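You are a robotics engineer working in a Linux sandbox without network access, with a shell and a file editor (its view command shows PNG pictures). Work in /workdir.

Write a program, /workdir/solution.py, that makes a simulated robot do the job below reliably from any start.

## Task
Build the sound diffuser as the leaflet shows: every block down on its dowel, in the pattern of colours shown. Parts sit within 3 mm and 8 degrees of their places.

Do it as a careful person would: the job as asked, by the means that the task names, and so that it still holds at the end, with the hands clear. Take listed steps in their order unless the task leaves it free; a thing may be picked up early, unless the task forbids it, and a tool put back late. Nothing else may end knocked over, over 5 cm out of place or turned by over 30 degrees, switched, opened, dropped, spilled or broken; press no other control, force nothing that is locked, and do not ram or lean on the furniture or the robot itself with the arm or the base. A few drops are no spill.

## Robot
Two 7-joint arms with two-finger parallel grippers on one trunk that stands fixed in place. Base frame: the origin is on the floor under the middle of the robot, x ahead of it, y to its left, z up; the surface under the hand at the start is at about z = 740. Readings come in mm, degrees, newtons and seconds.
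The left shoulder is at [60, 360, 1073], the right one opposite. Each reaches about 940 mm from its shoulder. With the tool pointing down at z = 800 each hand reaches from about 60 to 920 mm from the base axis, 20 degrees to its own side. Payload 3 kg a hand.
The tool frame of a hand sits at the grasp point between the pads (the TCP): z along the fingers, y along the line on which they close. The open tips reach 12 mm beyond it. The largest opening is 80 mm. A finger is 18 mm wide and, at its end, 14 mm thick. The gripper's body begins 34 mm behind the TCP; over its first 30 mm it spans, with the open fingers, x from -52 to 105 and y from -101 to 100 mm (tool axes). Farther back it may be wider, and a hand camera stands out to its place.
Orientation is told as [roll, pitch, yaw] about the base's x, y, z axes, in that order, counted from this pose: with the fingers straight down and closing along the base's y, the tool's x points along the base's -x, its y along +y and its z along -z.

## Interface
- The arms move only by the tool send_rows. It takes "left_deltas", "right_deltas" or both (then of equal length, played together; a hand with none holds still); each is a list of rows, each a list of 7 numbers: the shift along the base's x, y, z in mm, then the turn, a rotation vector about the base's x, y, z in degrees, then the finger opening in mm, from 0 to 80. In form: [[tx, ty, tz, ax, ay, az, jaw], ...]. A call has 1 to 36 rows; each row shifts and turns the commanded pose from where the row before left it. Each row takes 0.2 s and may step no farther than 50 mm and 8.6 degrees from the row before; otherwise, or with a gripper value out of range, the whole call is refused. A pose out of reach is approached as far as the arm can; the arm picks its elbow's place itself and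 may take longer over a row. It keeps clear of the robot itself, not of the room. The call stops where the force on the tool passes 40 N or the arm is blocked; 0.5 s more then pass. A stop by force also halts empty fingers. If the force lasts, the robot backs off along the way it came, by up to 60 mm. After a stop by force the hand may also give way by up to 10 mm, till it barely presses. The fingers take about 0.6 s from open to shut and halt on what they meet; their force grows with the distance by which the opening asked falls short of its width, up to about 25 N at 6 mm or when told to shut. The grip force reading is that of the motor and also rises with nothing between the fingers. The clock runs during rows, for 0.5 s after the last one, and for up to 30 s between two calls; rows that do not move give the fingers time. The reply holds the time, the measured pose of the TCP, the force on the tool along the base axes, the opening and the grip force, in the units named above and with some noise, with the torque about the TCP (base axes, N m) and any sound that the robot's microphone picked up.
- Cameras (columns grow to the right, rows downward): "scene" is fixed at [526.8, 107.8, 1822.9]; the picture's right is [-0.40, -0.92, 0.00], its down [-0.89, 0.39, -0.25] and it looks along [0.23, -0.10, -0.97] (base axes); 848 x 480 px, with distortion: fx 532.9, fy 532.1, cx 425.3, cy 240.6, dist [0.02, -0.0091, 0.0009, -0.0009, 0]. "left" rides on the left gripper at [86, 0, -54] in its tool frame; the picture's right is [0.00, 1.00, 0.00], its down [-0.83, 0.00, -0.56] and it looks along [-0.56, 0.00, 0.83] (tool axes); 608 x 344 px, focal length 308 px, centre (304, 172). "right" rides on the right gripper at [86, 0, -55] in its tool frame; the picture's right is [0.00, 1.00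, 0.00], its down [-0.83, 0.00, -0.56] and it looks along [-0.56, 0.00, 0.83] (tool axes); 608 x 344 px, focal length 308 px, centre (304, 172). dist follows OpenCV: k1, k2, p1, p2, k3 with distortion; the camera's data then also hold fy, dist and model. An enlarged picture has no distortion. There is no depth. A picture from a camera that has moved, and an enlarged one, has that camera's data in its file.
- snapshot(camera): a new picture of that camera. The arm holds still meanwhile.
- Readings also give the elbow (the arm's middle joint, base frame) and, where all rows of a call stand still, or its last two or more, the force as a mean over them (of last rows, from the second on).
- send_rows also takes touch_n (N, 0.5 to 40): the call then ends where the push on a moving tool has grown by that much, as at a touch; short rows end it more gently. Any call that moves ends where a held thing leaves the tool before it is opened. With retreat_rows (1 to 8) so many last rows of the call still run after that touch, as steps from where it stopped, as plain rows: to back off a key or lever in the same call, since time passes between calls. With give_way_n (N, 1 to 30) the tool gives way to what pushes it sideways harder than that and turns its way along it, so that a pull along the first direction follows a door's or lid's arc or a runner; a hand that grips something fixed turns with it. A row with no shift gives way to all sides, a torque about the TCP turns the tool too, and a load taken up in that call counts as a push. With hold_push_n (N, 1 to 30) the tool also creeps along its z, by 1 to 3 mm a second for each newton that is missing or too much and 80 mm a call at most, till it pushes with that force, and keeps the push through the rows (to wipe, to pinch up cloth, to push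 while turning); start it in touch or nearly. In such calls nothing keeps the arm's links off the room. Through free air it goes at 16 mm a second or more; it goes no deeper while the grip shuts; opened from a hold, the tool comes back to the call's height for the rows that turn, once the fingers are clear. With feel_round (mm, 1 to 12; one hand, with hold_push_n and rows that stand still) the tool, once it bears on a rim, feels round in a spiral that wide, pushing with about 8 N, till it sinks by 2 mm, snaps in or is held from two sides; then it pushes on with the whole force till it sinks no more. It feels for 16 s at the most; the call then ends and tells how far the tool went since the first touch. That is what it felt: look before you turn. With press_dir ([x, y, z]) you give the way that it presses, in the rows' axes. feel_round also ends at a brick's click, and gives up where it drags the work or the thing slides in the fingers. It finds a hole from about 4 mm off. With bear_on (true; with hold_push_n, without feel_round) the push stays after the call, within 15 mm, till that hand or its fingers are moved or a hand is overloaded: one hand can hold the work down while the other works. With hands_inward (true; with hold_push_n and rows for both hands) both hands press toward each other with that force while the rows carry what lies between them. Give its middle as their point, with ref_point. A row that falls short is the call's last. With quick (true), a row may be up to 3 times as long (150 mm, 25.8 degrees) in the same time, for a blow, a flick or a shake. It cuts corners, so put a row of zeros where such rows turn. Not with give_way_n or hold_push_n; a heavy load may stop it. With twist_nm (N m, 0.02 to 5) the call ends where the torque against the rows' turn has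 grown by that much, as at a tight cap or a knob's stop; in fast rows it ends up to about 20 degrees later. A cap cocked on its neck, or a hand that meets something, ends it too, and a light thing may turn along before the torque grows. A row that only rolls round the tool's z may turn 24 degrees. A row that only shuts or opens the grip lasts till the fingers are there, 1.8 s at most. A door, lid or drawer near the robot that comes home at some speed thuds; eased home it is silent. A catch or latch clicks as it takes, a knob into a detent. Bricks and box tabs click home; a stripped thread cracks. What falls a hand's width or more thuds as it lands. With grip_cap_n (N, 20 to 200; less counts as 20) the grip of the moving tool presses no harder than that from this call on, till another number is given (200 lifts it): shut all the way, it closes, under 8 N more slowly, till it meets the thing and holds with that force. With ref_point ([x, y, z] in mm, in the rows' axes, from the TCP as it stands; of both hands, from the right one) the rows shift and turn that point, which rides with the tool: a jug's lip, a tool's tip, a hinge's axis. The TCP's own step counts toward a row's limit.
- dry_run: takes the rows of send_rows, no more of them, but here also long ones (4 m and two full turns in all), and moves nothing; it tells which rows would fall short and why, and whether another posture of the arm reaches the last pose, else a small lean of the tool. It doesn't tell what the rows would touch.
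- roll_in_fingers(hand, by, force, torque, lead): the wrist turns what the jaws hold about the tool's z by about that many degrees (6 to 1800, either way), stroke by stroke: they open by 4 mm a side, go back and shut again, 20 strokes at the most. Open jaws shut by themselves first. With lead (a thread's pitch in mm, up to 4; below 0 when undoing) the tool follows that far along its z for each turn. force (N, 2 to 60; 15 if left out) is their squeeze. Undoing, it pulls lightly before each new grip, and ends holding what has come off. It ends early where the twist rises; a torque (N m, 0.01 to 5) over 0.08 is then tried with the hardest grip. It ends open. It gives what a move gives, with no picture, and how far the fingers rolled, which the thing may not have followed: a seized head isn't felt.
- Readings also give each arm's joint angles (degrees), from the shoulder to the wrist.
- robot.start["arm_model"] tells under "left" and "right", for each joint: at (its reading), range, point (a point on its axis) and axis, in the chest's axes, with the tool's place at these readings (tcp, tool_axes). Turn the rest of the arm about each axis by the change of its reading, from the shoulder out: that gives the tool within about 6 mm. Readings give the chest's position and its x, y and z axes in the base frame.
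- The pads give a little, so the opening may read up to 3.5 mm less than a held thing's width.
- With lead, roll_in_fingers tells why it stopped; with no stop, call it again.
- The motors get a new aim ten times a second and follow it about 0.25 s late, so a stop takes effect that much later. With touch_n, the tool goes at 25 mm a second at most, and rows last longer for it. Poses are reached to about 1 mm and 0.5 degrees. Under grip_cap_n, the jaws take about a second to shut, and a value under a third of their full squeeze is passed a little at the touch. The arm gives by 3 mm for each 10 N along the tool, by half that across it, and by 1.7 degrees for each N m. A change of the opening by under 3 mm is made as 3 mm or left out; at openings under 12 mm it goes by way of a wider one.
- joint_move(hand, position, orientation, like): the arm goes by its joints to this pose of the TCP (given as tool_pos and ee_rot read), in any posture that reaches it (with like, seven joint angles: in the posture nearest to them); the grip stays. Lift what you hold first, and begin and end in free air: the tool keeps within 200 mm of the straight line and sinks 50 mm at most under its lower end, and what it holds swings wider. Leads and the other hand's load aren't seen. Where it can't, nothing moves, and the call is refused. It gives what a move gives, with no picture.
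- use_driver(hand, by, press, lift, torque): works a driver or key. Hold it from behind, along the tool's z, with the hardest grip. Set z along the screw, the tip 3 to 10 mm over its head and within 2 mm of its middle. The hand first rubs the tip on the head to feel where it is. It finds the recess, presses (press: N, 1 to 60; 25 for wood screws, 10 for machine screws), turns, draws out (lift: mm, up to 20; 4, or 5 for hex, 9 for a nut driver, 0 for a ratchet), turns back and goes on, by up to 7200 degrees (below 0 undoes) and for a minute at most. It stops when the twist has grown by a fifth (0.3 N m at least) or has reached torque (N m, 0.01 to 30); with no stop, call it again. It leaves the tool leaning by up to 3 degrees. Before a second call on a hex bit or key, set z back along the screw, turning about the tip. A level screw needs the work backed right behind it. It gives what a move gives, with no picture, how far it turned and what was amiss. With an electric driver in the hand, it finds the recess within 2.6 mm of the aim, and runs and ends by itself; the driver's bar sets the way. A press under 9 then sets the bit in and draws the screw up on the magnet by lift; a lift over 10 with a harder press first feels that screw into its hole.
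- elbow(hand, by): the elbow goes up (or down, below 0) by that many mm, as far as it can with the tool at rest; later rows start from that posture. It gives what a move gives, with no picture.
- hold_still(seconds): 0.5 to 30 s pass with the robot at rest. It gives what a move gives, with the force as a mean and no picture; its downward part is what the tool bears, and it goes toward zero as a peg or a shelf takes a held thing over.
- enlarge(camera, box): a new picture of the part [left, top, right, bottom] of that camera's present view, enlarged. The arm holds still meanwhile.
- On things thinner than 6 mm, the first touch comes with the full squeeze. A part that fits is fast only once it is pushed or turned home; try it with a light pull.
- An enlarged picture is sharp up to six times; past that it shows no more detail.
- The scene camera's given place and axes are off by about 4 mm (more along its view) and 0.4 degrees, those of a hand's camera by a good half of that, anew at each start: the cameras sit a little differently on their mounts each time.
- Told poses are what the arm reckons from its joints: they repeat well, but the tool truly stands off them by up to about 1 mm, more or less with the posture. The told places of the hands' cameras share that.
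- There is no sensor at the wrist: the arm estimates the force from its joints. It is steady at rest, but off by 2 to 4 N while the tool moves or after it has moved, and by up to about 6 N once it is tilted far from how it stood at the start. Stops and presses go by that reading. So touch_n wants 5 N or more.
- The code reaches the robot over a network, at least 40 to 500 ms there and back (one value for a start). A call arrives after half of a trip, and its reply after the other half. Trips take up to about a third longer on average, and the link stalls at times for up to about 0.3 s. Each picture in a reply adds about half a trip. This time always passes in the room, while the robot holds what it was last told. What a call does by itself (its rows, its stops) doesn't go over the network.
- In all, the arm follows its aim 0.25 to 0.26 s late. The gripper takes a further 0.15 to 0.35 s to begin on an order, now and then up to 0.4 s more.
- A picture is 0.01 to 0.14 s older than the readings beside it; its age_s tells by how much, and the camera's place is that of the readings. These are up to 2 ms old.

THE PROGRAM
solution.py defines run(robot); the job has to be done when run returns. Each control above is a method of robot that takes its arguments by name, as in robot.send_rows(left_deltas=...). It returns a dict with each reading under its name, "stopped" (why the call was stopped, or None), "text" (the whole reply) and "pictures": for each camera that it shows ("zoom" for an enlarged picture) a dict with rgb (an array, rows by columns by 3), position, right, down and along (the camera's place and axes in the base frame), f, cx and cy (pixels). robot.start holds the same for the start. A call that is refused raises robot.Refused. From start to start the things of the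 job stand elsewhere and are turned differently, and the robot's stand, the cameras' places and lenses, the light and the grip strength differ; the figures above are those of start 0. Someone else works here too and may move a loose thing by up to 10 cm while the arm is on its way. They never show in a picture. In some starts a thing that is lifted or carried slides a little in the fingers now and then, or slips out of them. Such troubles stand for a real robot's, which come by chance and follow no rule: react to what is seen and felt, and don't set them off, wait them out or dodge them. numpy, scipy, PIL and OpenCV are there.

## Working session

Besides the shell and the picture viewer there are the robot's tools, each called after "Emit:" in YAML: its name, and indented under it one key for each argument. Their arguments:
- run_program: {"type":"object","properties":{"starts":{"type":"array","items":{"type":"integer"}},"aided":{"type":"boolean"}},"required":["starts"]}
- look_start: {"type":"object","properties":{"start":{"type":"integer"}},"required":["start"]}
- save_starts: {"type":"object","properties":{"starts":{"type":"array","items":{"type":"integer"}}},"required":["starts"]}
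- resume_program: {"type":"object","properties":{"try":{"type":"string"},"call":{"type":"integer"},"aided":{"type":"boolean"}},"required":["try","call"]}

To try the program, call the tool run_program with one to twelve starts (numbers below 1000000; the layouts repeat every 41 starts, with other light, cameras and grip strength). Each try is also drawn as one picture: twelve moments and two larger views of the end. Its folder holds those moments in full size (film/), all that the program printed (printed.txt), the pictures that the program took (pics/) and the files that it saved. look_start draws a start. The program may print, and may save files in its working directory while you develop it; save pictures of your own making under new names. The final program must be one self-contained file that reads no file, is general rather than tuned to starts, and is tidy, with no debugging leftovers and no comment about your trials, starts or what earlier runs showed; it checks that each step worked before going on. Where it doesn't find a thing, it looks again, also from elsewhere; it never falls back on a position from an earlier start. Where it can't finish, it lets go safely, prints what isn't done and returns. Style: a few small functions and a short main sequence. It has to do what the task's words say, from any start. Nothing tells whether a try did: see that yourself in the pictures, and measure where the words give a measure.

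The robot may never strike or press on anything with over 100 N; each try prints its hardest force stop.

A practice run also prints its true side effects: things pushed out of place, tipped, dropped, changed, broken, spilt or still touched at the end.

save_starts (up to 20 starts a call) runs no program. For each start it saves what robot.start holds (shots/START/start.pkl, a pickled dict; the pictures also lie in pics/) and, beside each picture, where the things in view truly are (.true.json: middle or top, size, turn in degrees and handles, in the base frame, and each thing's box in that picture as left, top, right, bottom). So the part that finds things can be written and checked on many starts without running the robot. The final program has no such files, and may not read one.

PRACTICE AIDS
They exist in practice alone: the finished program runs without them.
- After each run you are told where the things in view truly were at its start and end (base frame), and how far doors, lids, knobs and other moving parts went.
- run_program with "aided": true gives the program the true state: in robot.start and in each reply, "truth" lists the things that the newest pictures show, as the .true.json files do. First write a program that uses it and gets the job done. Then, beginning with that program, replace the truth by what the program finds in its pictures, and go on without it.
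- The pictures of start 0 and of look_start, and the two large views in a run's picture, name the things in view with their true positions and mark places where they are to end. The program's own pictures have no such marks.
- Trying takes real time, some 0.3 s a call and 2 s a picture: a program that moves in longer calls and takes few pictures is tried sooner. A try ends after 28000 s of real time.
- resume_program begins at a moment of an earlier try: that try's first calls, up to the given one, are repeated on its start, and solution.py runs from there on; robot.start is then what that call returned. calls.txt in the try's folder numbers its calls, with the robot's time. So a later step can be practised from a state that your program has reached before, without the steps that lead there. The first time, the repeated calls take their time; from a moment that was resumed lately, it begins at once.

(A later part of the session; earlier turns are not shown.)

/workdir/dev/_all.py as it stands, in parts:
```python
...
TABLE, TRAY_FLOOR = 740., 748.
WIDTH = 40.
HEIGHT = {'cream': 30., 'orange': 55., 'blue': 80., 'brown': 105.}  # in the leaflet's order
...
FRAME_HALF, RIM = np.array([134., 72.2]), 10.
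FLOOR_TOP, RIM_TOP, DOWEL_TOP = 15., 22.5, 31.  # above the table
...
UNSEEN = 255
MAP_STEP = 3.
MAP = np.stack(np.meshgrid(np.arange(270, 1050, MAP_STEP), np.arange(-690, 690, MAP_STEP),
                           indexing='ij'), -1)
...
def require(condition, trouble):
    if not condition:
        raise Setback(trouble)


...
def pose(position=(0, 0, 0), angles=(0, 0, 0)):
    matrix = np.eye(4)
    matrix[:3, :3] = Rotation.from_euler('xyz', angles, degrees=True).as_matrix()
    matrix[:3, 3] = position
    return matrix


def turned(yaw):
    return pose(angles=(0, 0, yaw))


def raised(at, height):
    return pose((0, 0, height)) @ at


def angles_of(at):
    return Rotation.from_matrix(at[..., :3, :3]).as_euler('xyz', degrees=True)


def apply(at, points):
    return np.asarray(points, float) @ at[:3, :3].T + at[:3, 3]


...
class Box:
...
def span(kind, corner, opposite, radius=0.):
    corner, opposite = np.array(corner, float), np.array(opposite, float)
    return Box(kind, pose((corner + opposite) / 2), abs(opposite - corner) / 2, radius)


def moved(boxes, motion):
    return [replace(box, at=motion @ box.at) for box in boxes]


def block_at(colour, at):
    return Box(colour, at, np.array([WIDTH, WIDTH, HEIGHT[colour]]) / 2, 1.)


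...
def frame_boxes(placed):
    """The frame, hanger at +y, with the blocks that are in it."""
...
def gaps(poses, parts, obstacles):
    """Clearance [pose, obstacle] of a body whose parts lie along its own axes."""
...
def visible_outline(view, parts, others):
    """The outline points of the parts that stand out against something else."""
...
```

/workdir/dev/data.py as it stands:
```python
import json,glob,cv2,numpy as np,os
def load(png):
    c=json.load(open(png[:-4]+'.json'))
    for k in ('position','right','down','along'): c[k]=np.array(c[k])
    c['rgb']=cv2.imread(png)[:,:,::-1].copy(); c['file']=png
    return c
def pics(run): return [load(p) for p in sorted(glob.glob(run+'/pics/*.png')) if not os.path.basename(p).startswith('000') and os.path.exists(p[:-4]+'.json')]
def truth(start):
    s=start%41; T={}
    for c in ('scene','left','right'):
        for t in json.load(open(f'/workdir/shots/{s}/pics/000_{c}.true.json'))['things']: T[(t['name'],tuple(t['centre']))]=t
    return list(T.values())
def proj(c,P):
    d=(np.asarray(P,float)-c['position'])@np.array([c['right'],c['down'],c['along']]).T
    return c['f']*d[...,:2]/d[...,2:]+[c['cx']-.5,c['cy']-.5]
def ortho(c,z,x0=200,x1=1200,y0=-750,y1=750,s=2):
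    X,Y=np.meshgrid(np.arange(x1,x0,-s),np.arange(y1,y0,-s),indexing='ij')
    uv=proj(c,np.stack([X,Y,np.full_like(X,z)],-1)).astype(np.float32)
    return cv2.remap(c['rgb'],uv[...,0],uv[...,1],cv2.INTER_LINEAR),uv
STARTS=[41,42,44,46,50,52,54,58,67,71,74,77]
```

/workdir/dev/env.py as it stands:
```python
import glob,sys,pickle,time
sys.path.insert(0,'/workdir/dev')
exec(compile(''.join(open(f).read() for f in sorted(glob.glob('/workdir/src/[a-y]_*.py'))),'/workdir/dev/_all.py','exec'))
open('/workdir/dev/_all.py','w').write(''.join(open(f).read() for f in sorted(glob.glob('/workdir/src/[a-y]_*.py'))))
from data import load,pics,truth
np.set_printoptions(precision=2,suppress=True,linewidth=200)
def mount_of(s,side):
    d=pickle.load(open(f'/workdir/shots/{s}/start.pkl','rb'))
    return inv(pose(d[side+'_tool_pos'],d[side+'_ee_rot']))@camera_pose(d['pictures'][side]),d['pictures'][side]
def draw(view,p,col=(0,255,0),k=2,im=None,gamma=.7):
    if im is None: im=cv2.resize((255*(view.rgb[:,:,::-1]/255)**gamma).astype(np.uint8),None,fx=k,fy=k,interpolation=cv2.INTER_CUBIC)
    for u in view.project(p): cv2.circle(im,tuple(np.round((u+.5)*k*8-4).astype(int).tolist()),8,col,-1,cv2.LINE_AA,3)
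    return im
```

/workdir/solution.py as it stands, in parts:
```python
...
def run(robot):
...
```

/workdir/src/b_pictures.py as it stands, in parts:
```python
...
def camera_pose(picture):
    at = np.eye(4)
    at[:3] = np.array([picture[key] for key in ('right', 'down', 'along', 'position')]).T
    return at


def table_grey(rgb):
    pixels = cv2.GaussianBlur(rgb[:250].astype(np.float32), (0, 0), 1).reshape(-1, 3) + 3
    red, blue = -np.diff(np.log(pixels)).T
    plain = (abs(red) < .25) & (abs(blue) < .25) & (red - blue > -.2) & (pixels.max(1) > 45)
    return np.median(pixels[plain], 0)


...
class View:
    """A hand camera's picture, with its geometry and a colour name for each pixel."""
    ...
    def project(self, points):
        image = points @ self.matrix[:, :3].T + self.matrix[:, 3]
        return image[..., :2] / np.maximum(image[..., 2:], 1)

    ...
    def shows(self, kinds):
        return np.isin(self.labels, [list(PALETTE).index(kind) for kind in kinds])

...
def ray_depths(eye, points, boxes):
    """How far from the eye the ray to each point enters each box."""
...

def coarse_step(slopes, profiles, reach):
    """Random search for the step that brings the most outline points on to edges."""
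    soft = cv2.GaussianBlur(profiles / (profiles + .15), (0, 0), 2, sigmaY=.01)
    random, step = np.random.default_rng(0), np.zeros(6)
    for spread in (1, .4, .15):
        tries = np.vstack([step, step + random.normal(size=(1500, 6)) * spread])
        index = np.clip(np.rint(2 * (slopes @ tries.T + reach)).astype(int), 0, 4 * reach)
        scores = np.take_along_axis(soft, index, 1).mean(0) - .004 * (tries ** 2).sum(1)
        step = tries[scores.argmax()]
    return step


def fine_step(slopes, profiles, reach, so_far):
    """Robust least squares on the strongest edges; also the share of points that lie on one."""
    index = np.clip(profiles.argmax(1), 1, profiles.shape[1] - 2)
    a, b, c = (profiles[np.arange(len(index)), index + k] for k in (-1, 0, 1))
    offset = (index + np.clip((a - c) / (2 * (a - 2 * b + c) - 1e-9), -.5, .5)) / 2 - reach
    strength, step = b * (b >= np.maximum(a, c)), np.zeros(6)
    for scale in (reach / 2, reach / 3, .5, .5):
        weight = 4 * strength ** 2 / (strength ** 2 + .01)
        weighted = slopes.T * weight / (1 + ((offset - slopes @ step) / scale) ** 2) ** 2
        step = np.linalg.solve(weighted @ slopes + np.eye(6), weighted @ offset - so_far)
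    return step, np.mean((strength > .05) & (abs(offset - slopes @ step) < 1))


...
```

View /workdir/view/m1.png

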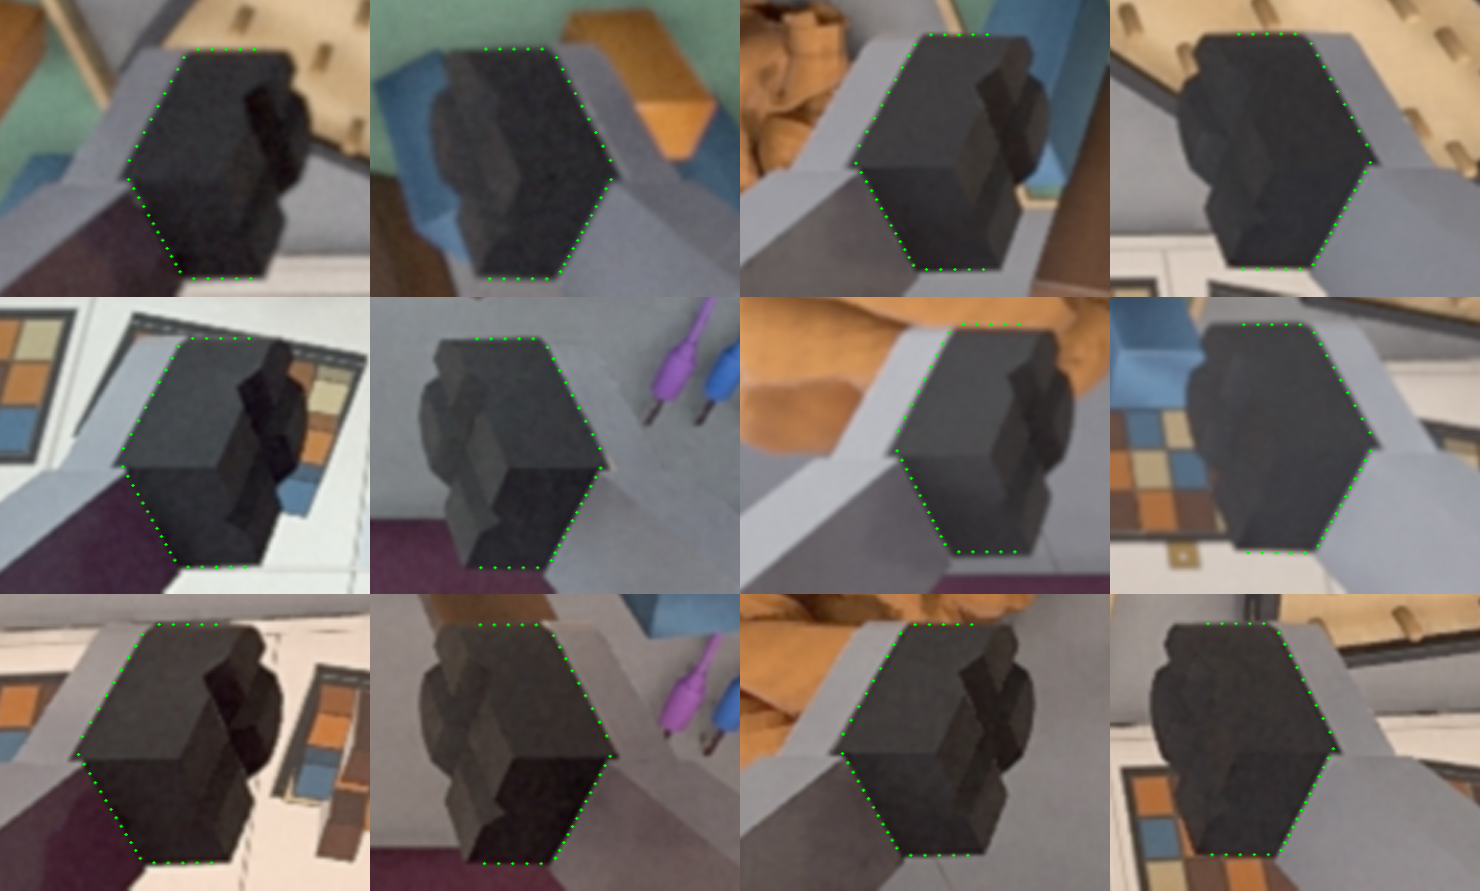

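```bash
cd /workdir
cat >> src/b_pictures.py <<'EOF'
def true_mount(picture, mount):
    """The camera's place on the hand, corrected by where it sees the open fingers' pads."""
    view = View(picture, mount, np.eye(4), 80, table_grey(picture['rgb']))
    view.fingers = [span('pad', (-12, -40, -17), (18, 40, 8))]
    pads = [span('pad', (-6.9, s * 30, -11.7), (12.9, s * 51.3, 2.9), .1) for s in (-1, 1)]
    error, support = fit([view], pads, np.eye(4), (2, 2, 2, 0, 0, 0), reach=24)
    return inv(error) @ mount if support > .4 else mount


EOF
cat > dev/t_pad2.py <<'EOF'
from env import *
X=np.load('/workdir/dev/padX.npy'); E=[];S=[]
f0=fit
def fit(*a,**k):
    r=f0(*a,**k); S.append(r[1]); return r
import env; env.fit=fit
for s in range(40):
    for side in ('left','right'):
        m,p=mount_of(s,side); E.append((m@inv(true_mount(p,m)))[:3,3])
E=np.array(E)-X; print(E.mean(0),E.std(0),abs(E).max(0),np.percentile(S,[0,5,25,50]))
print(np.c_[E,X,S][np.argsort(-abs(E).max(1))[:5]])
EOF
cd dev && python3 t_pad2.py
```

```text
[ 0.52  0.03 -0.26] [1.49 1.17 1.07] [8.06 5.26 5.99] [0.22 0.62 0.9  0.97]
[[ 8.06  0.1   0.01 -5.37  1.85 -2.22  1.  ]
 [ 0.21 -0.24 -5.99 -0.21  0.24  5.99  0.22]
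 [-0.86  5.26  1.14  0.82 -1.61 -2.82  0.47]
 [-0.28 -5.1   1.17 -0.02  0.2  -3.16  0.62]
 [ 3.99  2.53 -2.47 -4.64 -0.31 -2.06  0.94]]
```

```bash
cd /workdir && python3 - <<'EOF'
s=open('src/b_pictures.py').read()
old=s[s.index('def coarse_step'):s.index('def fine_step')]
new='''def coarse_step(slopes, profiles, reach):
    """Random search for the step that brings the most outline points on to edges."""
    random, step = np.random.default_rng(0), np.zeros(6)
    for spread in (1.3, .6, .3, .12):
        soft = cv2.GaussianBlur(profiles / (profiles + .15), (0, 0), max(1.5, spread * reach / 5),
                                sigmaY=.01)
        tries = np.vstack([step, step + random.normal(size=(2000, 6)) * spread * slopes.any(0)])
        index = np.clip(np.rint(2 * (slopes @ tries.T + reach)).astype(int), 0, 4 * reach)
        scores = np.take_along_axis(soft, index, 1).mean(0) - .002 * (tries ** 2).sum(1)
        step = tries[scores.argmax()]
    return step


'''
s=s.replace(old,new).replace("slopes.any(0)","free").replace("    random, step = np.random.default_rng(0), np.zeros(6)\n","    random, step, free = np.random.default_rng(0), np.zeros(6), abs(slopes).max(0) > 1e-3\n")
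open('src/b_pictures.py','w').write(s)
EOF
cd dev && python3 t_pad2.py
```

```text
[ 0.67  0.12 -0.38] [1.82 0.95 0.91] [8.06 2.59 2.77] [0.45 0.7  0.93 0.98]
[[ 8.06  0.1   0.01 -5.37  1.85 -2.22  1.  ]
 [ 7.68 -0.02  0.07 -2.78  0.2  -4.08  0.98]
 [ 4.01 -2.56 -2.65 -0.02  0.2  -3.16  0.93]
 [ 3.99  2.53 -2.47 -4.64 -0.31 -2.06  0.94]
 [ 3.93 -2.55 -2.74 -0.03  1.96 -1.45  0.98]]
```

```bash
cd /workdir && cat >> dev/env.py <<'EOF'
import re,os
def run_mount(run,side):
    c=load(f'{run}/pics/000_{side}.png'); return c
def start_hand(run,side):
    s=int(run.rsplit('start',1)[1])
    return None
EOF
cat runs/009_start82/pics/000_left.json; cat runs/009_start82/pics/004_left.json; cat > dev/t_pad2.py <<'EOF'
from env import *
E=[];S=[]
f0=fit
def fit(*a,**k):
    r=f0(*a,**k); S.append(r[1]); return r
import env; env.fit=fit
for s in range(40):
    for side in ('left','right'):
        m,p=mount_of(s,side); E.append((m@inv(true_mount(p,m)))[:3,3])
E=np.array(E); S=np.array(S); print(E.mean(0),E.std(0),abs(E).max(0),np.sort(S)[:8]); print(E[np.argsort(S)[:5]]); print(E[::2].mean(0),E[1::2].mean(0))
EOF
cd dev; python3 t_pad2.py
```

```text
{"position": [586.1, 160.8, 1065.3], "right": [-0.0011, 1.0, -0.0002], "down": [0.8279, 0.001, 0.5609], "along": [0.5609, 0.0004, -0.8279], "f": 307.6, "cx": 304.0, "cy": 172.0, "age_s": 0.036}[ 0.67 -0.07 -0.38] [1.86 1.56 2.5 ] [4.9  4.   5.96] [0.45 0.61 0.62 0.69 0.7  0.72 0.72 0.73]
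[[-2.85  0.85 -5.47]
 [ 1.69  0.87 -1.73]
 [ 4.04 -0.78 -3.1 ]
 [ 2.06 -1.29  0.6 ]
 [-0.37 -0.74  5.25]]
[ 0.77  0.1  -1.49] [ 0.58 -0.24  0.73]cat: runs/009_start82/pics/004_left.json: No such file or directory
```

```bash
cd /workdir && sed -i "s/pads = \[span('pad', (-6.9, s \* 30, -11.7), (12.9, s \* 51.3, 2.9), .1)/pads = [span('pad', (-6.3, s * 30, -12), (13.5, s * 51.3, 2.6), .1)/" src/b_pictures.py && cat > src/c_finding.py <<'EOF'
# ---------------------------------------------------------------- finding things

def overhead(views, z, kinds, ignore=()):
    """Map of how far the views agree that the plane at height z shows one of these colours."""
    plane = np.array([[0, MAP_STEP, MAP[0, 0, 0]], [MAP_STEP, 0, MAP[0, 0, 1]], [0, 0, z], [0, 0, 1]])
    total = np.zeros((*MAP.shape[:2], 2), np.float32)
    for view in views:
        seen = (view.labels != UNSEEN) & ~view.shows(ignore)
        layers = cv2.warpPerspective(np.dstack([view.shows(kinds), seen]).astype(np.float32),
                                     view.matrix @ plane, MAP.shape[1::-1], flags=cv2.WARP_INVERSE_MAP)
        slant = ((MAP - view.eye[:2]) ** 2).sum(2) / (view.eye[2] - z) ** 2
        total += layers / (1 + slant[..., None]) ** 4
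    return total[..., 0] / (total[..., 1] + .01)


def matches(inner, outer, half, yaws, least):
    """Places and yaws, best first, of a rectangle filled in one map and bordered in another."""
    size = int((norm(half) + 10) / MAP_STEP)
    grid = (np.indices((2 * size + 1,) * 2).transpose(1, 2, 0) - size) * MAP_STEP
    scores = []
    for yaw in yaws:
        beyond = (abs(grid @ turned(yaw)[:2, :2]) - half).max(2)
        masks = beyond < -2, (beyond > 2) & (beyond < 8)
        scores.append(sum(cv2.filter2D(layer, -1, (mask / mask.sum()).astype(np.float32))
                          for layer, mask in zip((inner, outer), masks)))
    best, turn = np.max(scores, 0), np.argmax(scores, 0)
    while best.max() > least:
        index = np.unravel_index(best.argmax(), best.shape)
        yield MAP[index], yaws[turn[index]]
        best[norm(MAP - MAP[index], axis=2) < 30] = -1


def share(views, box, kinds, others=()):
    """How much of what is visible of a box has one of these colours."""
    points = apply(box.at, np.random.default_rng(0).uniform(-.85, .85, (150, 3)) * box.half)
    hits = []
    for view in views:
        pixels = view.project(points)
        free = ray_depths(view.eye, points, [box, *others, *view.fingers]).argmin(1) == 0
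        columns, rows = pixels[free & view.inside(pixels)].round().astype(int).T
        hits += list(view.shows(kinds)[rows, columns])
    return np.mean(hits) if hits else 0.


def find_trays(views):
    felt = (overhead(views, TRAY_FLOOR, ['felt'], HEIGHT) > .5).astype(np.uint8)
    felt = cv2.morphologyEx(felt, cv2.MORPH_OPEN, np.ones((5, 5)))
    felt = cv2.morphologyEx(felt, cv2.MORPH_CLOSE, np.ones((15, 15)))
    trays = []
    for contour in cv2.findContours(felt, cv2.RETR_EXTERNAL, cv2.CHAIN_APPROX_NONE)[0]:
        centre, size, yaw = cv2.minAreaRect(np.float32(MAP[contour[:, 0, 1], contour[:, 0, 0]]))
        if min(size) > 120:
            half = np.append(np.array(size) / 2 + 10, TRAY_FLOOR - TABLE)
            trays.append(Box('tray', pose((*centre, TABLE), (0, 0, yaw)), half))
    return trays


def level(point, trays):
    """Height of the surface at a point of the table."""
    inside = any((abs(apply(inv(t.at), (*point[:2], TABLE))) < t.half).all() for t in trays)
    return TRAY_FLOOR if inside else TABLE


def find_frame(views, placed):
    wood = overhead(views, TABLE + FLOOR_TOP + 4, HEIGHT)
    border = overhead(views, TABLE + FLOOR_TOP + 4, ['rim']) - wood
    hanger = span('hanger', (-12, FRAME_HALF[1] + 4, 3), (12, FRAME_HALF[1] + 20, 5))
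    found, parts = [], frame_boxes(placed)
    for place, yaw in itertools.islice(matches(wood, border, FRAME_HALF - RIM, range(0, 180, 3), .3), 3):
        for flip in (0, 180):
            at, support = fit(views, parts, pose((*place, TABLE), (0, 0, yaw + flip)), (4, 4, 0, 0, 0, 2))
            brass = share(views, moved([hanger], at)[0], ['brass', 'orange'], moved(parts, at))
            if support > .55 and (brass > .25 or placed):
                found.append((support + brass / 2, at))
    require(found, 'the frame is not in sight')
    return max(found, key=lambda entry: entry[0])[1]


def block_guesses(views, colour, trays, lying):
    length = HEIGHT[colour]
    top, half = (WIDTH, np.array([length, WIDTH]) / 2) if lying else (length, np.full(2, WIDTH / 2))
    taller = [other for other in HEIGHT if other != colour and HEIGHT[other] > top]
    solid = np.minimum(overhead(views, TABLE + 4 + top, [colour], taller),
                       overhead(views, TRAY_FLOOR + 4, HEIGHT))
    for place, yaw in matches(solid, -solid, half, range(0, 180 if lying else 90, 9), .35):
        yield block_at(colour, pose((*place, level(place, trays) + top / 2), (0, 90 * lying, yaw)))


def refit(views, block, doubt, others=(), reach=10):
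    """The block laid on its edges in the views; doubt is along the base's axes."""
    spot = pose(block.centre)
    at, support = fit(views, moved([block], inv(spot)), spot, doubt, others, reach)
    return moved([block], at @ inv(spot))[0], support


def find_blocks(views, wanted, trays, fixed):
    """The loose blocks, tall ones first as they hide the others."""
    blocks = []
    for colour in reversed(HEIGHT):
        rated = []
        for guess in block_guesses(views, colour, trays, False):
            if gaps(guess.at[None], moved([guess], inv(guess.at)), fixed + blocks).min() > -6:
                block, support = refit(views, guess, (3, 3, 0, 0, 0, 6), fixed + blocks, 6)
                rated.append((support, share(views, block, [colour], fixed + blocks), block))
        rated.sort(key=lambda entry: -entry[0] * entry[1])
        print(colour, ' '.join('%.2f/%.2f' % r[:2] for r in rated), end=' | ')
        blocks += [r[2] for r in rated[:wanted[colour]]]
    return blocks


EOF
cat >> dev/env.py <<'EOF'
def views_of(run,n=6):
    """views of a recorded run, the hand pose guessed from the nominal mount"""
    nominal=pose((-85.68,0,54.31),(145.78,0,90)); P=pics(run); out=[]; fix={}; grey={}
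    for c in P[:n]:
        side='left' if 'left' in c['file'] else 'right'
        if side not in fix:
            fix[side]=true_mount(c,nominal); grey[side]=table_grey(c['rgb'])
        hand=camera_pose(c)@inv(nominal); out.append(View(c,hand@fix[side],hand,80,grey[side])); out[-1].pic=c
    return out
RUNS=sorted(glob.glob('/workdir/runs/009_*'))
def start_of(run): return int(run.rsplit('start',1)[1])
EOF
cat > dev/t_find.py <<'EOF'
from env import *
for run in RUNS:
    t0=time.time(); V=views_of(run); T=truth(start_of(run)); t1=time.time()
    trays=find_trays(V); F=find_frame(V,{}); t2=time.time()
    f=[t for t in T if 'frame' in t['name']][0]; Ft=pose((*f['centre'][:2],740),(0,0,f['yaw']))@pose((0,-11.8,0),(0,0,0))
    print(start_of(run),[(2*t.half[:2]).round() for t in trays],(inv(Ft)@F)[:2,3],angles_of(inv(Ft)@F)[2].round(1))
    fixed=[Box('frame',raised(F,15),np.append(FRAME_HALF,15))]
    B=find_blocks(V,dict(cream=5,orange=5,blue=4,brown=4),trays,fixed); E=[]
    for t in T:
        if 'block' in t['name']:
            b=min((b for b in B if b.kind in t['name']),key=lambda b:norm(b.centre-t['centre']))
            E.append([*(b.centre-t['centre']),(angles_of(b.at)[2]-t['yaw']+45)%90-45])
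    print('\n    ',abs(np.array(E)).max(0),np.std(E,0),'%.1f %.1f %.1f'%(t1-t0,t2-t1,time.time()-t2))
EOF
cd dev; python3 t_find.py
```

```text
101 [array([284., 326.]), array([329., 290.])] [-3.02 -1.24] -0.4
brown 0.94/0.97 0.85/1.00 0.73/0.98 0.69/0.96 0.31/0.86 | blue 0.82/0.99 0.74/0.98 0.76/0.92 0.64/1.00 | orange 0.99/1.00 0.92/1.00 0.81/0.99 0.71/0.99 0.72/0.97 0.52/0.96 0.38/0.91 0.36/0.94 0.26/1.00 0.26/0.96 0.62/0.37 0.22/0.98 0.35/0.18 | cream 0.81/0.99 0.79/1.00 0.77/1.00 0.73/0.99 0.68/0.99 0.45/0.97 0.70/0.58 0.42/0.81 0.31/1.00 0.27/0.82 0.18/0.97 0.18/0.95 0.14/0.85 0.23/0.49 0.34/0.31 | 
     [2.64 3.05 0.5  6.15] [0.55 0.63 0.25 2.02] 2.6 6.3 6.5
106 [array([330., 289.]), array([329., 292.])] [-2.96 -0.46] 0.3
brown 0.91/1.00 0.88/0.97 0.80/0.98 0.83/0.76 0.24/0.91 | blue 0.92/1.00 0.87/0.99 0.73/1.00 0.68/0.98 | orange 0.95/1.00 0.78/1.00 0.78/0.99 0.76/1.00 0.78/0.95 0.55/0.96 0.41/0.93 0.42/0.88 0.39/0.94 0.35/0.96 0.33/1.00 0.41/0.19 | cream 0.72/1.00 0.71/1.00 0.67/1.00 0.57/1.00 0.56/1.00 0.38/0.94 0.36/0.91 0.41/0.78 0.47/0.66 0.32/0.91 0.42/0.55 0.23/0.80 0.47/0.29 0.21/0.58 0.14/0.71 0.00/0.70 | 
     [3.07 3.25 0.5  3.3 ] [0.97 1.86 0.25 1.33] 2.2 7.8 6.0
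108 [array([330., 290.]), array([287., 329.])] [-0.56 -0.54] -0.1
brown 0.81/0.98 0.77/0.95 0.70/0.97 0.82/0.75 0.28/1.00 0.10/0.97 | blue 0.95/1.00 0.90/1.00 0.81/0.97 0.80/0.96 | orange 0.97/1.00 0.96/1.00 0.81/1.00 0.82/0.97 0.75/0.98 0.56/0.99 0.52/0.99 0.49/1.00 0.36/1.00 0.38/0.16 | cream 0.82/0.98 0.78/0.99 0.76/0.98 0.69/1.00 0.66/0.99 0.45/0.87 0.50/0.63 0.23/0.81 0.18/0.91 0.32/0.24 | 
     [1.   1.56 0.5  4.82] [0.47 0.84 0.25 2.11] 1.9 6.8 5.9
110 [array([287., 326.]), array([287., 329.])] [-0.58  1.53] 0.2
brown 0.96/1.00 0.95/1.00 0.94/0.92 0.84/0.94 0.39/0.80 0.37/0.29 0.11/0.13 | blue 0.92/1.00 0.86/1.00 0.84/1.00 0.78/0.98 | orange 1.00/1.00 0.99/1.00 1.00/0.97 0.92/0.97 0.89/1.00 0.53/0.97 0.38/0.99 0.34/0.96 0.36/0.89 0.29/0.90 0.26/0.97 0.35/0.16 | cream 0.86/0.99 0.79/1.00 0.74/1.00 0.72/0.97 0.67/0.99 0.36/0.80 0.36/0.80 0.47/0.50 0.18/0.81 0.18/0.65 0.53/0.22 0.30/0.37 | 
     [2.06 2.9  0.5  2.39] [0.46 0.71 0.25 1.42] 1.9 8.1 6.6
112 [array([290., 329.]), array([329., 288.])] [-1.57 -1.84] 0.1
brown 0.83/0.98 0.75/0.98 0.73/0.96 0.64/0.99 0.28/1.00 | blue 0.84/1.00 0.73/1.00 0.77/0.93 0.66/0.97 | orange 0.91/0.99 0.90/0.99 0.86/0.97 0.70/0.99 0.65/0.99 0.38/0.99 0.36/0.98 0.35/0.98 0.35/0.98 0.33/0.99 0.21/0.98 0.45/0.29 0.33/0.33 0.41/0.26 | cream 0.81/1.00 0.71/1.00 0.58/1.00 0.57/0.99 0.56/1.00 0.26/0.90 0.51/0.45 0.43/0.42 0.29/0.54 0.29/0.50 0.12/0.91 0.29/0.21 0.29/0.17 0.00/0.91 | 
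     [4.03 3.07 0.5  8.31] [1.07 1.18 0.25 2.4 ] 2.0 6.9 7.3
115 [array([332., 287.]), array([290., 329.])] [ 1.09 -0.69] 0.1
brown 0.92/1.00 0.84/0.79 0.46/0.92 | blue 0.94/0.99 0.81/0.99 0.79/0.98 0.70/1.00 | orange 0.88/0.96 0.83/0.96 0.82/0.96 0.91/0.80 0.84/0.78 0.47/1.00 0.41/1.00 0.38/1.00 0.32/0.96 0.49/0.17 0.38/0.20 0.34/0.22 | cream 0.86/0.95 0.74/0.98 0.74/0.98 0.66/0.92 0.60/0.87 0.50/0.86 0.42/0.86 0.56/0.61 0.42/0.74 0.36/0.47 0.42/0.26 0.36/0.22 0.32/0.13 | 
     [110.14  88.05   8.5   28.8 ] [27.47 22.16  2.08  8.41] 2.1 6.7 6.4
118 [array([326., 287.]), array([330., 289.])] [-1.28  0.55] -0.2
brown 0.86/0.98 0.81/0.99 0.75/0.95 0.76/0.75 0.50/0.91 0.21/0.65 | blue 0.93/1.00 0.90/0.99 0.81/1.00 0.72/1.00 | orange 0.94/0.99 0.94/0.96 0.82/0.99 0.82/0.98 0.78/0.99 0.50/0.98 0.45/0.95 0.39/0.99 0.41/0.92 0.38/0.98 0.35/0.99 0.35/0.96 0.37/0.17 | cream 0.86/0.97 0.76/0.98 0.69/1.00 0.67/0.99 0.58/1.00 0.68/0.81 0.45/0.95 0.43/0.85 0.44/0.83 0.32/0.94 0.41/0.63 0.27/0.86 0.23/0.97 0.33/0.60 0.27/0.63 0.24/0.59 0.14/1.00 0.37/0.36 0.27/0.21 0.00/0.61 | 
     [2.08 1.97 0.5  5.15] [0.83 0.62 0.25 1.59] 2.1 7.8 7.7
82 [array([287., 329.]), array([287., 332.])] [0.29 0.24] -0.0
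brown 0.86/0.99 0.71/1.00 0.59/1.00 0.48/0.96 0.30/0.97 | blue 0.83/1.00 0.82/0.99 0.75/1.00 0.31/0.94 | orange 0.90/0.97 0.81/1.00 0.79/1.00 0.71/0.97 0.69/0.99 0.54/0.99 0.46/1.00 0.45/0.98 0.41/0.98 | cream 0.73/1.00 0.72/0.99 0.70/1.00 0.69/0.96 0.57/0.98 0.50/0.97 0.27/0.97 0.27/0.75 0.18/1.00 0.23/0.76 0.47/0.26 0.46/0.12 0.00/0.88 | 
     [ 4.03  2.59  0.5  37.37] [1.66 1.05 0.25 9.38] 2.0 7.2 5.3
85 [array([287., 326.]), array([293., 331.])] [-0.93  2.33] -0.2
brown 0.86/0.96 0.78/0.99 0.72/0.98 0.62/0.96 0.57/0.93 0.41/0.98 0.36/1.00 0.31/1.00 | blue 0.84/1.00 0.82/1.00 0.76/1.00 0.43/0.98 0.34/0.04 | orange 0.87/1.00 0.82/0.99 0.88/0.92 0.78/1.00 0.82/0.90 0.55/0.97 0.47/0.99 0.43/0.94 0.43/0.90 0.33/0.88 0.25/0.99 0.38/0.18 | cream 0.91/1.00 0.70/0.99 0.74/0.84 0.59/1.00 0.56/1.00 0.41/0.89 0.46/0.53 0.23/0.85 0.23/0.71 0.37/0.33 0.14/0.81 0.16/0.45 | 
     [ 2.65  2.73  0.5  19.99] [0.56 0.96 0.25 5.44] 1.4 5.3 4.4
89 [array([293., 323.]), array([326., 290.])] [-0.2   0.98] -0.1
brown 0.89/0.99 0.81/0.98 0.70/1.00 0.52/0.96 0.24/0.12 | blue 0.91/1.00 0.83/0.97 0.81/0.95 0.71/1.00 | orange 0.95/0.99 0.92/1.00 0.86/1.00 0.84/0.99 0.83/0.99 0.58/1.00 0.49/0.98 0.45/0.97 0.41/0.98 0.40/0.99 0.33/0.94 0.30/0.91 0.34/0.14 | cream 0.84/0.98 0.83/0.96 0.71/1.00 0.64/1.00 0.60/0.99 0.59/1.00 0.55/1.00 0.50/0.73 0.36/0.97 0.41/0.79 0.41/0.74 0.32/0.93 0.27/0.99 0.32/0.81 0.21/1.00 0.40/0.34 0.31/0.24 0.00/0.68 | 
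     [ 0.98  2.87  0.5  22.34] [0.39 1.29 0.25 5.73] 1.7 7.3 6.0
91 [array([287., 326.]), array([289., 329.])] [ 1.47 -0.86] -0.3
brown 0.91/1.00 0.81/1.00 0.74/0.93 0.27/0.84 | blue 0.91/1.00 0.90/1.00 0.88/0.96 0.78/0.92 | orange 0.94/1.00 0.92/0.99 0.92/0.98 0.88/0.99 0.51/0.98 0.44/1.00 0.43/0.98 0.32/0.99 0.18/0.96 0.34/0.15 | cream 0.90/1.00 0.78/1.00 0.75/1.00 0.71/1.00 0.60/1.00 0.50/0.87 0.27/0.81 0.23/0.74 0.18/0.83 0.40/0.27 0.51/0.15 0.34/0.17 | 
     [ 59.11 109.31   0.5   37.58] [15.73 33.98  0.25 10.06] 1.3 6.5 5.0
94 [array([287., 331.]), array([333., 291.])] [0.92 2.78] 0.2
brown 0.79/0.99 0.72/0.91 0.66/0.98 0.65/0.91 0.29/0.71 | blue 0.90/1.00 0.76/0.98 0.71/0.98 0.67/0.96 | orange 0.90/0.98 0.86/0.98 0.72/0.92 0.66/1.00 0.60/0.99 0.53/0.97 0.40/0.92 0.34/0.94 0.32/0.95 0.30/0.97 0.28/1.00 0.31/0.18 | cream 0.87/0.98 0.78/0.98 0.62/0.99 0.59/1.00 0.56/1.00 0.50/0.79 0.45/0.86 0.36/0.96 0.32/0.93 0.41/0.61 0.23/0.98 0.23/0.79 0.27/0.65 0.41/0.43 0.18/0.91 0.17/0.95 0.14/0.95 0.31/0.40 0.30/0.39 | 
     [3.   1.61 0.5  7.48] [1.4  0.72 0.25 3.15] 1.3 4.7 4.4
```

```bash
cd /workdir/dev && cat > t_show.py <<'EOF'
from env import *
pal=np.array([(128,128,128),(0,0,0),(255,255,255),(0,150,0),(120,0,120),(0,255,255),(150,220,240),(0,120,255),(255,100,0),(20,50,110)]+[(0,0,255)]*246,np.uint8)
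rows=[]
for s,idx in ((89,(1,3,4)),(115,(0,1,4)),(91,(1,2,5))):
    V=views_of(f'/workdir/runs/009_start{s}')
    rows.append(np.hstack([V[i].pic['rgb'][:,:,::-1] for i in idx])); rows.append(np.hstack([pal[V[i].labels] for i in idx]))
cv2.imwrite('/workdir/view/m1.png',cv2.resize(np.vstack(rows),None,fx=.8,fy=.8,interpolation=cv2.INTER_AREA))
EOF
python3 t_show.py
```

```text
(no output)
```

View /workdir/view/m1.png

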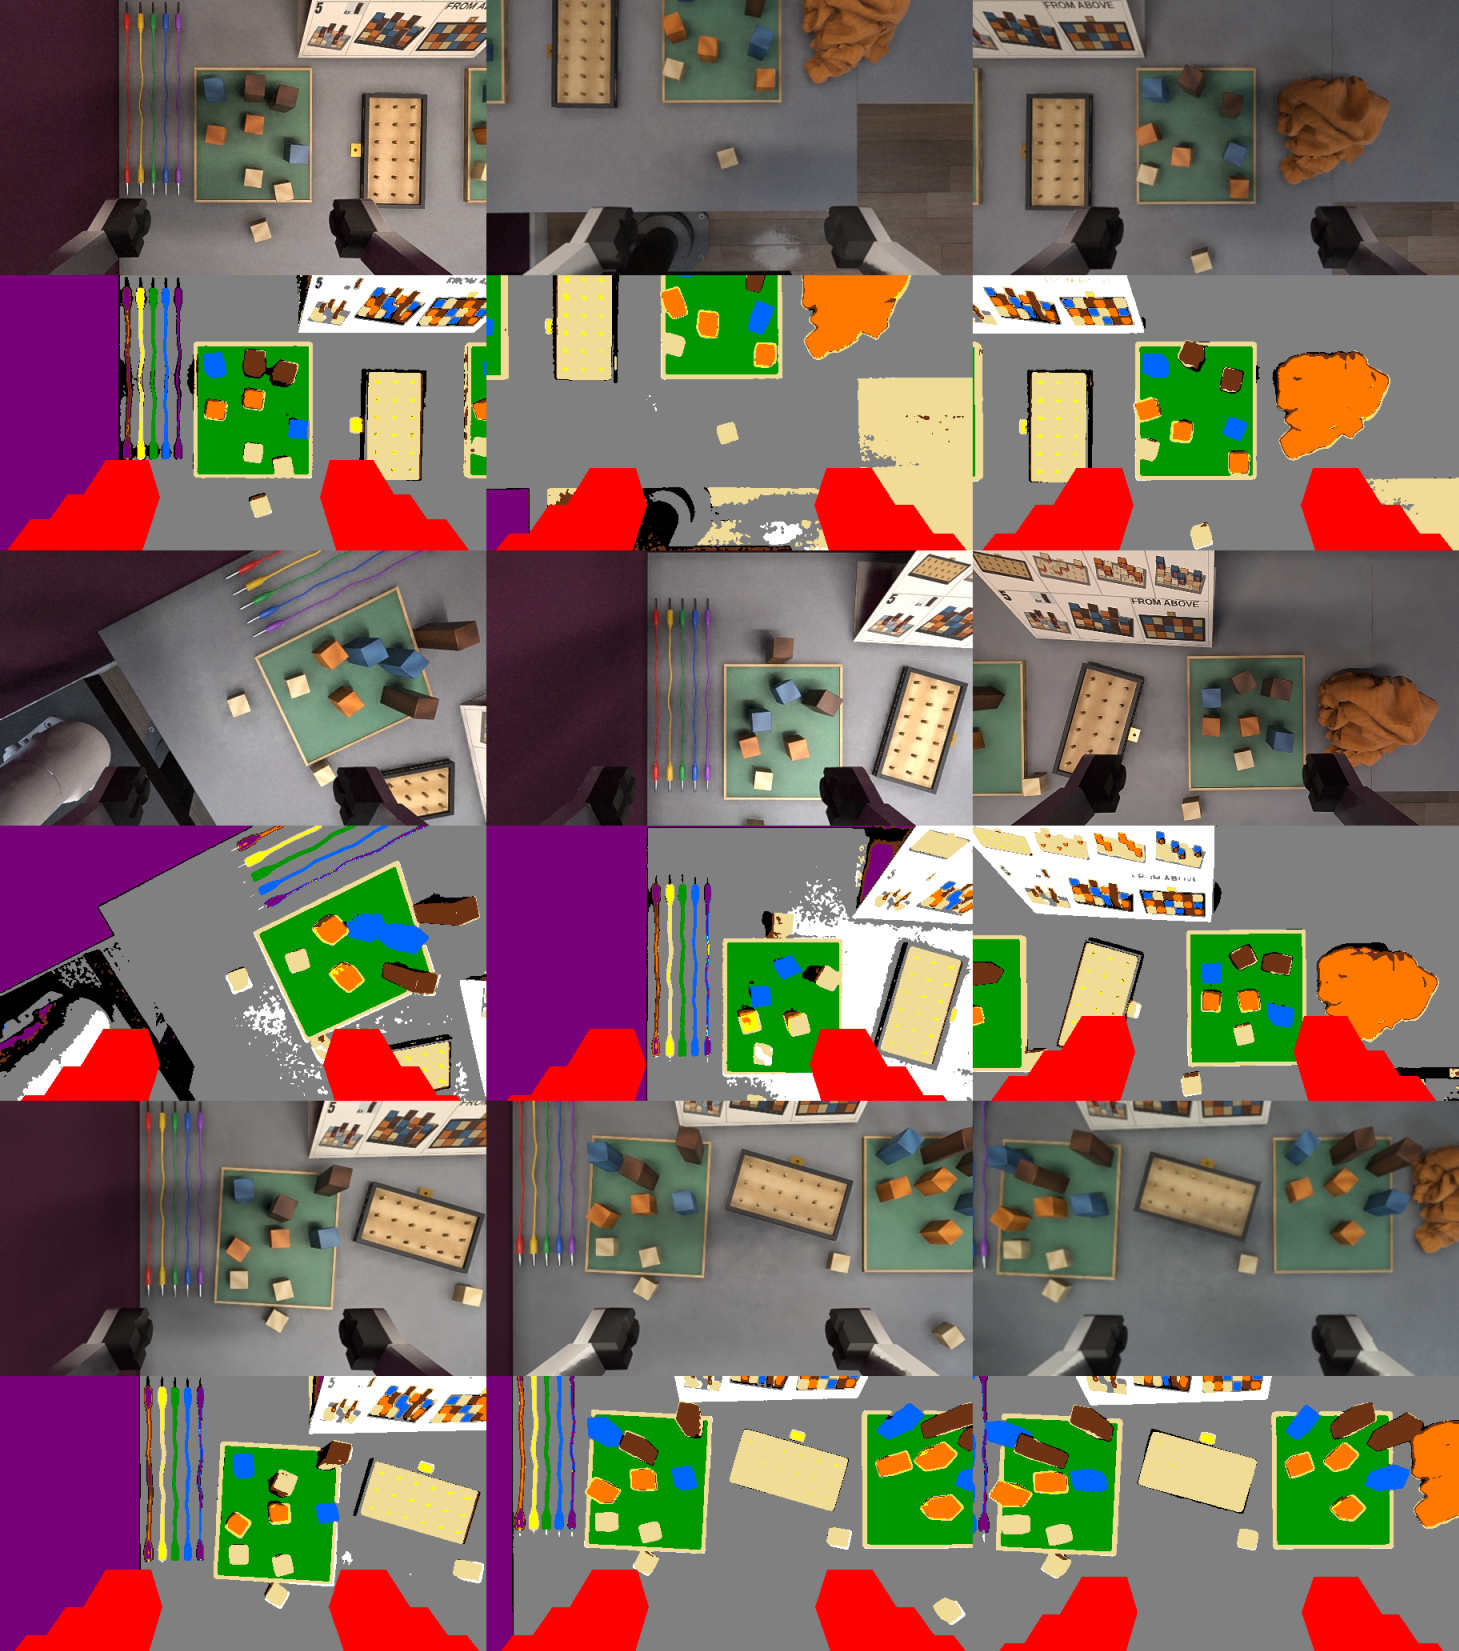

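```bash
cd /workdir/dev && cat > t_col.py <<'EOF'
from env import *
D={k:[] for k in list(HEIGHT)+['brass','floorwood']}
for run in sorted(glob.glob('/workdir/runs/00[89]_*')):
    V=views_of(run); T=truth(start_of(run))
    B=[block_at(t['name'].split()[0],pose(t['centre'],(0,0,t['yaw']))) for t in T if 'block' in t['name']]
    f=[t for t in T if 'frame' in t['name']][0]; Ft=pose((*f['centre'][:2],740),(0,0,f['yaw']))@pose((0,-11.8,0),(0,0,0))
    for v in V:
        def tone(p,k,boxes,own):
            uv=v.project(p); ok=v.inside(uv)
            d=ray_depths(v.eye,p,boxes+v.fingers); ok&=(d.argmin(1)==own) if own is not None else np.isinf(d.min(1))
            if ok.sum()==len(p):
                c,r=uv.round().astype(int).T; log=np.log((np.median(v.rgb[r,c],0)+3)/v.grey); D[k].append([*-np.diff(log),log.max()])
        for i,b in enumerate(B):
            g=np.array([(a,c) for a in (-8,0,8) for c in (-8,0,8)])
            tone(apply(b.at,np.c_[g,np.full(9,b.half[2]-.1)]),b.kind,B,i)
            for q in range(4):
                at=b.at@turned(90*q)
                if apply(inv(at),v.eye)[0]>120: tone(apply(at,np.c_[np.full(9,19.9),g*(1,.3)]),b.kind,B,i)
        tone(apply(Ft,[(x,y,4) for x in (-7,7) for y in (82,86,90)]),'brass',B,None)
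        tone(np.array([(150.,-800+k*20,0) for k in range(5)]),'floorwood',B,None)
im=np.full((700,1500,3),255,np.uint8)
col=dict(cream=(0,200,200),orange=(0,110,255),blue=(255,0,0),brown=(0,0,120),brass=(0,160,0),floorwood=(200,0,200))
for k,d in D.items():
    d=np.array(d); print(k,len(d),np.percentile(d,[2,10,50,90,98],axis=0).T.round(2).tolist())
    for a,b,c in d:
        cv2.circle(im,(int(270+a*600),int(520-b*330)),2,col[k],-1); cv2.circle(im,(int(1020+a*600),int(300-c*200)),2,col[k],-1)
for t in np.arange(-.4,.9,.2):
    for x0 in (270,1020): cv2.line(im,(int(x0+t*600),0),(int(x0+t*600),700),(200,200,200)); cv2.putText(im,'%.1f'%t,(int(x0+t*600),690),0,.4,(0,0,0))
for t in np.arange(-.4,1.5,.2): cv2.line(im,(0,int(520-t*330)),(750,int(520-t*330)),(200,200,200)); cv2.putText(im,'%.1f'%t,(0,int(520-t*330)),0,.4,(0,0,0))
for t in np.arange(-1.5,1.5,.5): cv2.line(im,(760,int(300-t*200)),(1500,int(300-t*200)),(200,200,200)); cv2.putText(im,'%.1f'%t,(760,int(300-t*200)),0,.4,(0,0,0))
cv2.imwrite('/workdir/view/m1.png',im); pickle.dump(D,open('cols.pkl','wb'))
EOF
python3 t_col.py
```

```text
cream 637 [[-0.02, 0.06, 0.12, 0.16, 0.21], [0.18, 0.22, 0.28, 0.35, 0.41], [-0.8, -0.53, 0.16, 0.64, 0.7]]
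orange 628 [[0.31, 0.41, 0.5, 0.57, 0.6], [0.41, 0.57, 0.8, 1.0, 1.08], [-0.82, -0.55, 0.01, 0.57, 0.65]]
blue 573 [[-0.52, -0.47, -0.37, -0.26, -0.16], [-0.32, -0.28, -0.23, -0.14, -0.01], [-1.14, -0.84, -0.31, 0.2, 0.31]]
brown 368 [[0.14, 0.23, 0.33, 0.42, 0.46], [0.16, 0.2, 0.32, 0.44, 0.51], [-1.31, -1.06, -0.7, -0.28, -0.15]]
brass 113 [[0.01, 0.1, 0.26, 0.31, 0.33], [0.08, 0.32, 0.9, 1.01, 1.07], [-0.83, -0.3, 0.26, 0.61, 0.71]]
floorwood 67 [[-0.03, -0.03, -0.02, -0.0, 0.01], [-0.05, -0.04, -0.02, -0.01, 0.01], [-0.1, -0.03, 0.07, 0.2, 0.28]]
```

View /workdir/view/m1.png

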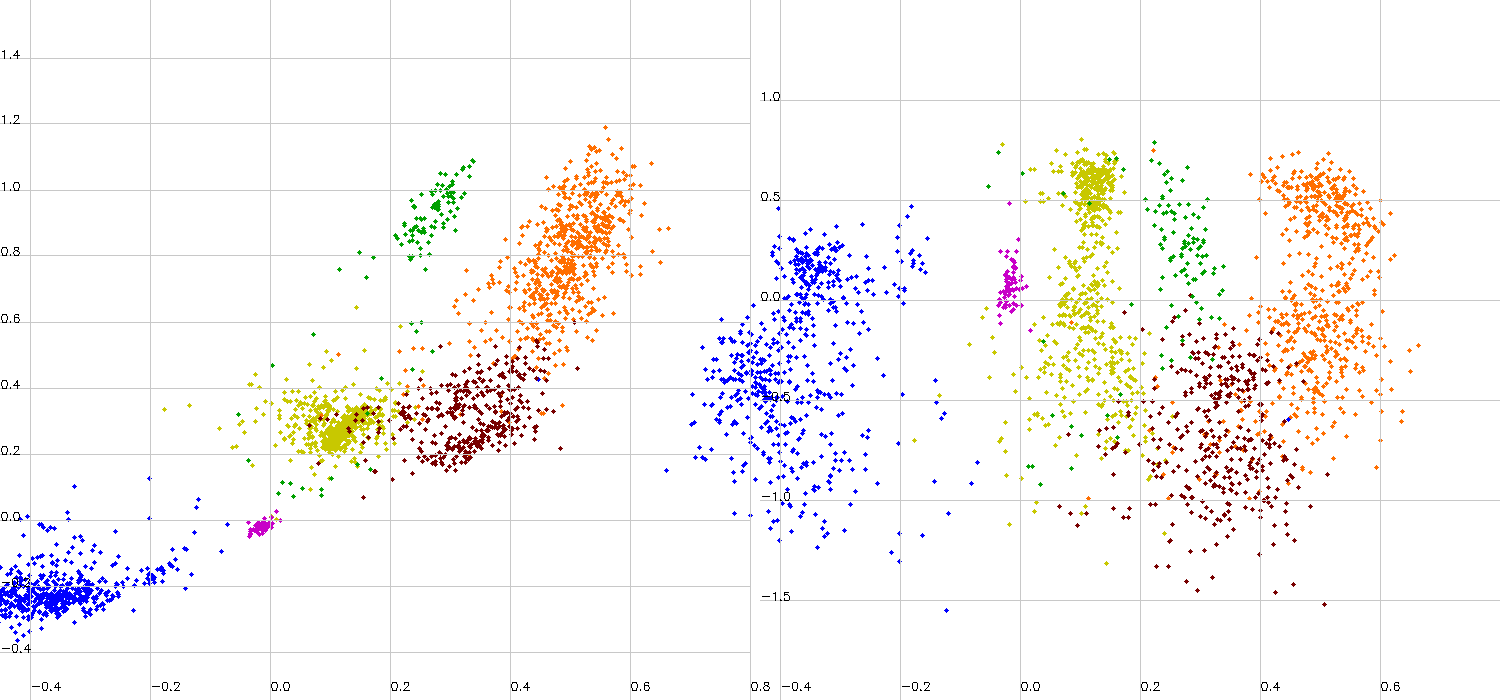

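```bash
cd /workdir && python3 - <<'EOF'
s=open('src/a_geometry.py').read()
a=s.index("    'brass'"); b=s.index("UNSEEN")
s=s[:a]+"""    'brass': ((.26, .9, .25), (.05, .17, .4)),
    'cream': ((.12, .29, .3), (.055, .07, .4)),
    'orange': ((.5, .78, .1), (.08, .2, .45)),
    'blue': ((-.34, -.23, -.25), (.11, .07, .45)),
    'brown': ((.32, .28, -.65), (.1, .1, .35))}
"""+s[b:]
open('src/a_geometry.py','w').write(s)
s=open('src/c_finding.py').read()
s=s.replace("(1 + slant[..., None]) ** 4","(1 + slant[..., None]) ** 2")
s=s.replace('''def find_trays(views):''','''def stands_out(views, block, others):
    """How much of a block's outline has another colour just outside it."""
    hits = []
    for view in views:
        points, normals = visible_outline(view, [block], others)
        aside = normals * (3.5 * norm(block.centre - view.eye) / view.focal)
        columns, rows = view.project(points + aside).round().astype(int).T
        hits += list(~view.shows([block.kind])[rows, columns])
    return np.mean(hits) if hits else 0.


def find_trays(views):''')
a=s.index("def find_blocks")
s=s[:a]+'''def find_blocks(views, wanted, trays, fixed):
    """The loose blocks, tall ones first as they hide the others."""
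    blocks = []
    for colour in reversed(HEIGHT):
        rated = []
        guesses = [guess for guess in block_guesses(views, colour, trays, False)
                   if gaps(guess.at[None], moved([guess], inv(guess.at)), fixed + blocks).min() > -8]
        for guess in guesses:
            others = fixed + blocks + [g for g in guesses if norm(g.centre - guess.centre) > 45]
            block, support = max((refit(views, replace(guess, at=guess.at @ turned(y)), (3, 3, 0, 0, 0, 10), others, 6) for y in (0,45)), key=lambda r: r[1])
            rated.append((support, share(views, block, [colour], others), stands_out(views, block, others), block))
        rated.sort(key=lambda entry: -np.prod(entry[:3]))
        print('   ',colour, ' '.join('%.2f(%.0f %.0f %.0f)' % (np.prod(r[:3]),*(100*np.array(r[:3]))) +(' |' if i==wanted[colour]-1 else '') for i,r in enumerate(rated[:wanted[colour]+2]) if i>=wanted[colour]-2), len(rated))
        blocks += [r[3] for r in rated[:wanted[colour]]]
    return blocks


'''
open('src/c_finding.py','w').write(s)
EOF
cd dev; sed -i "s/print('\\\\n    ',/print('    ',/" t_find.py; python3 t_find.py
```

```text
101 [array([284., 326.]), array([290., 329.])] [-3.02 -1.24] -0.4
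    brown 0.71(72 99 100) 0.65(68 98 97) | 0.20(40 83 60) 0.10(25 70 60) 8Traceback (most recent call last):
  File "/workdir/dev/t_find.py", line 8, in <module>
    B=find_blocks(V,dict(cream=5,orange=5,blue=4,brown=4),trays,fixed); E=[]
  File "/workdir/dev/_all.py", line 444, in find_blocks
    rated.append((support, share(views, block, [colour], others), stands_out(views, block, others), block))
                                                                  ~~~~~~~~~~^^^^^^^^^^^^^^^^^^^^^^
  File "/workdir/dev/_all.py", line 379, in stands_out
    hits += list(~view.shows([block.kind])[rows, columns])
                  ~~~~~~~~~~~~~~~~~~~~~~~~^^^^^^^^^^^^^^^
IndexError: index 608 is out of bounds for axis 1 with size 608
```

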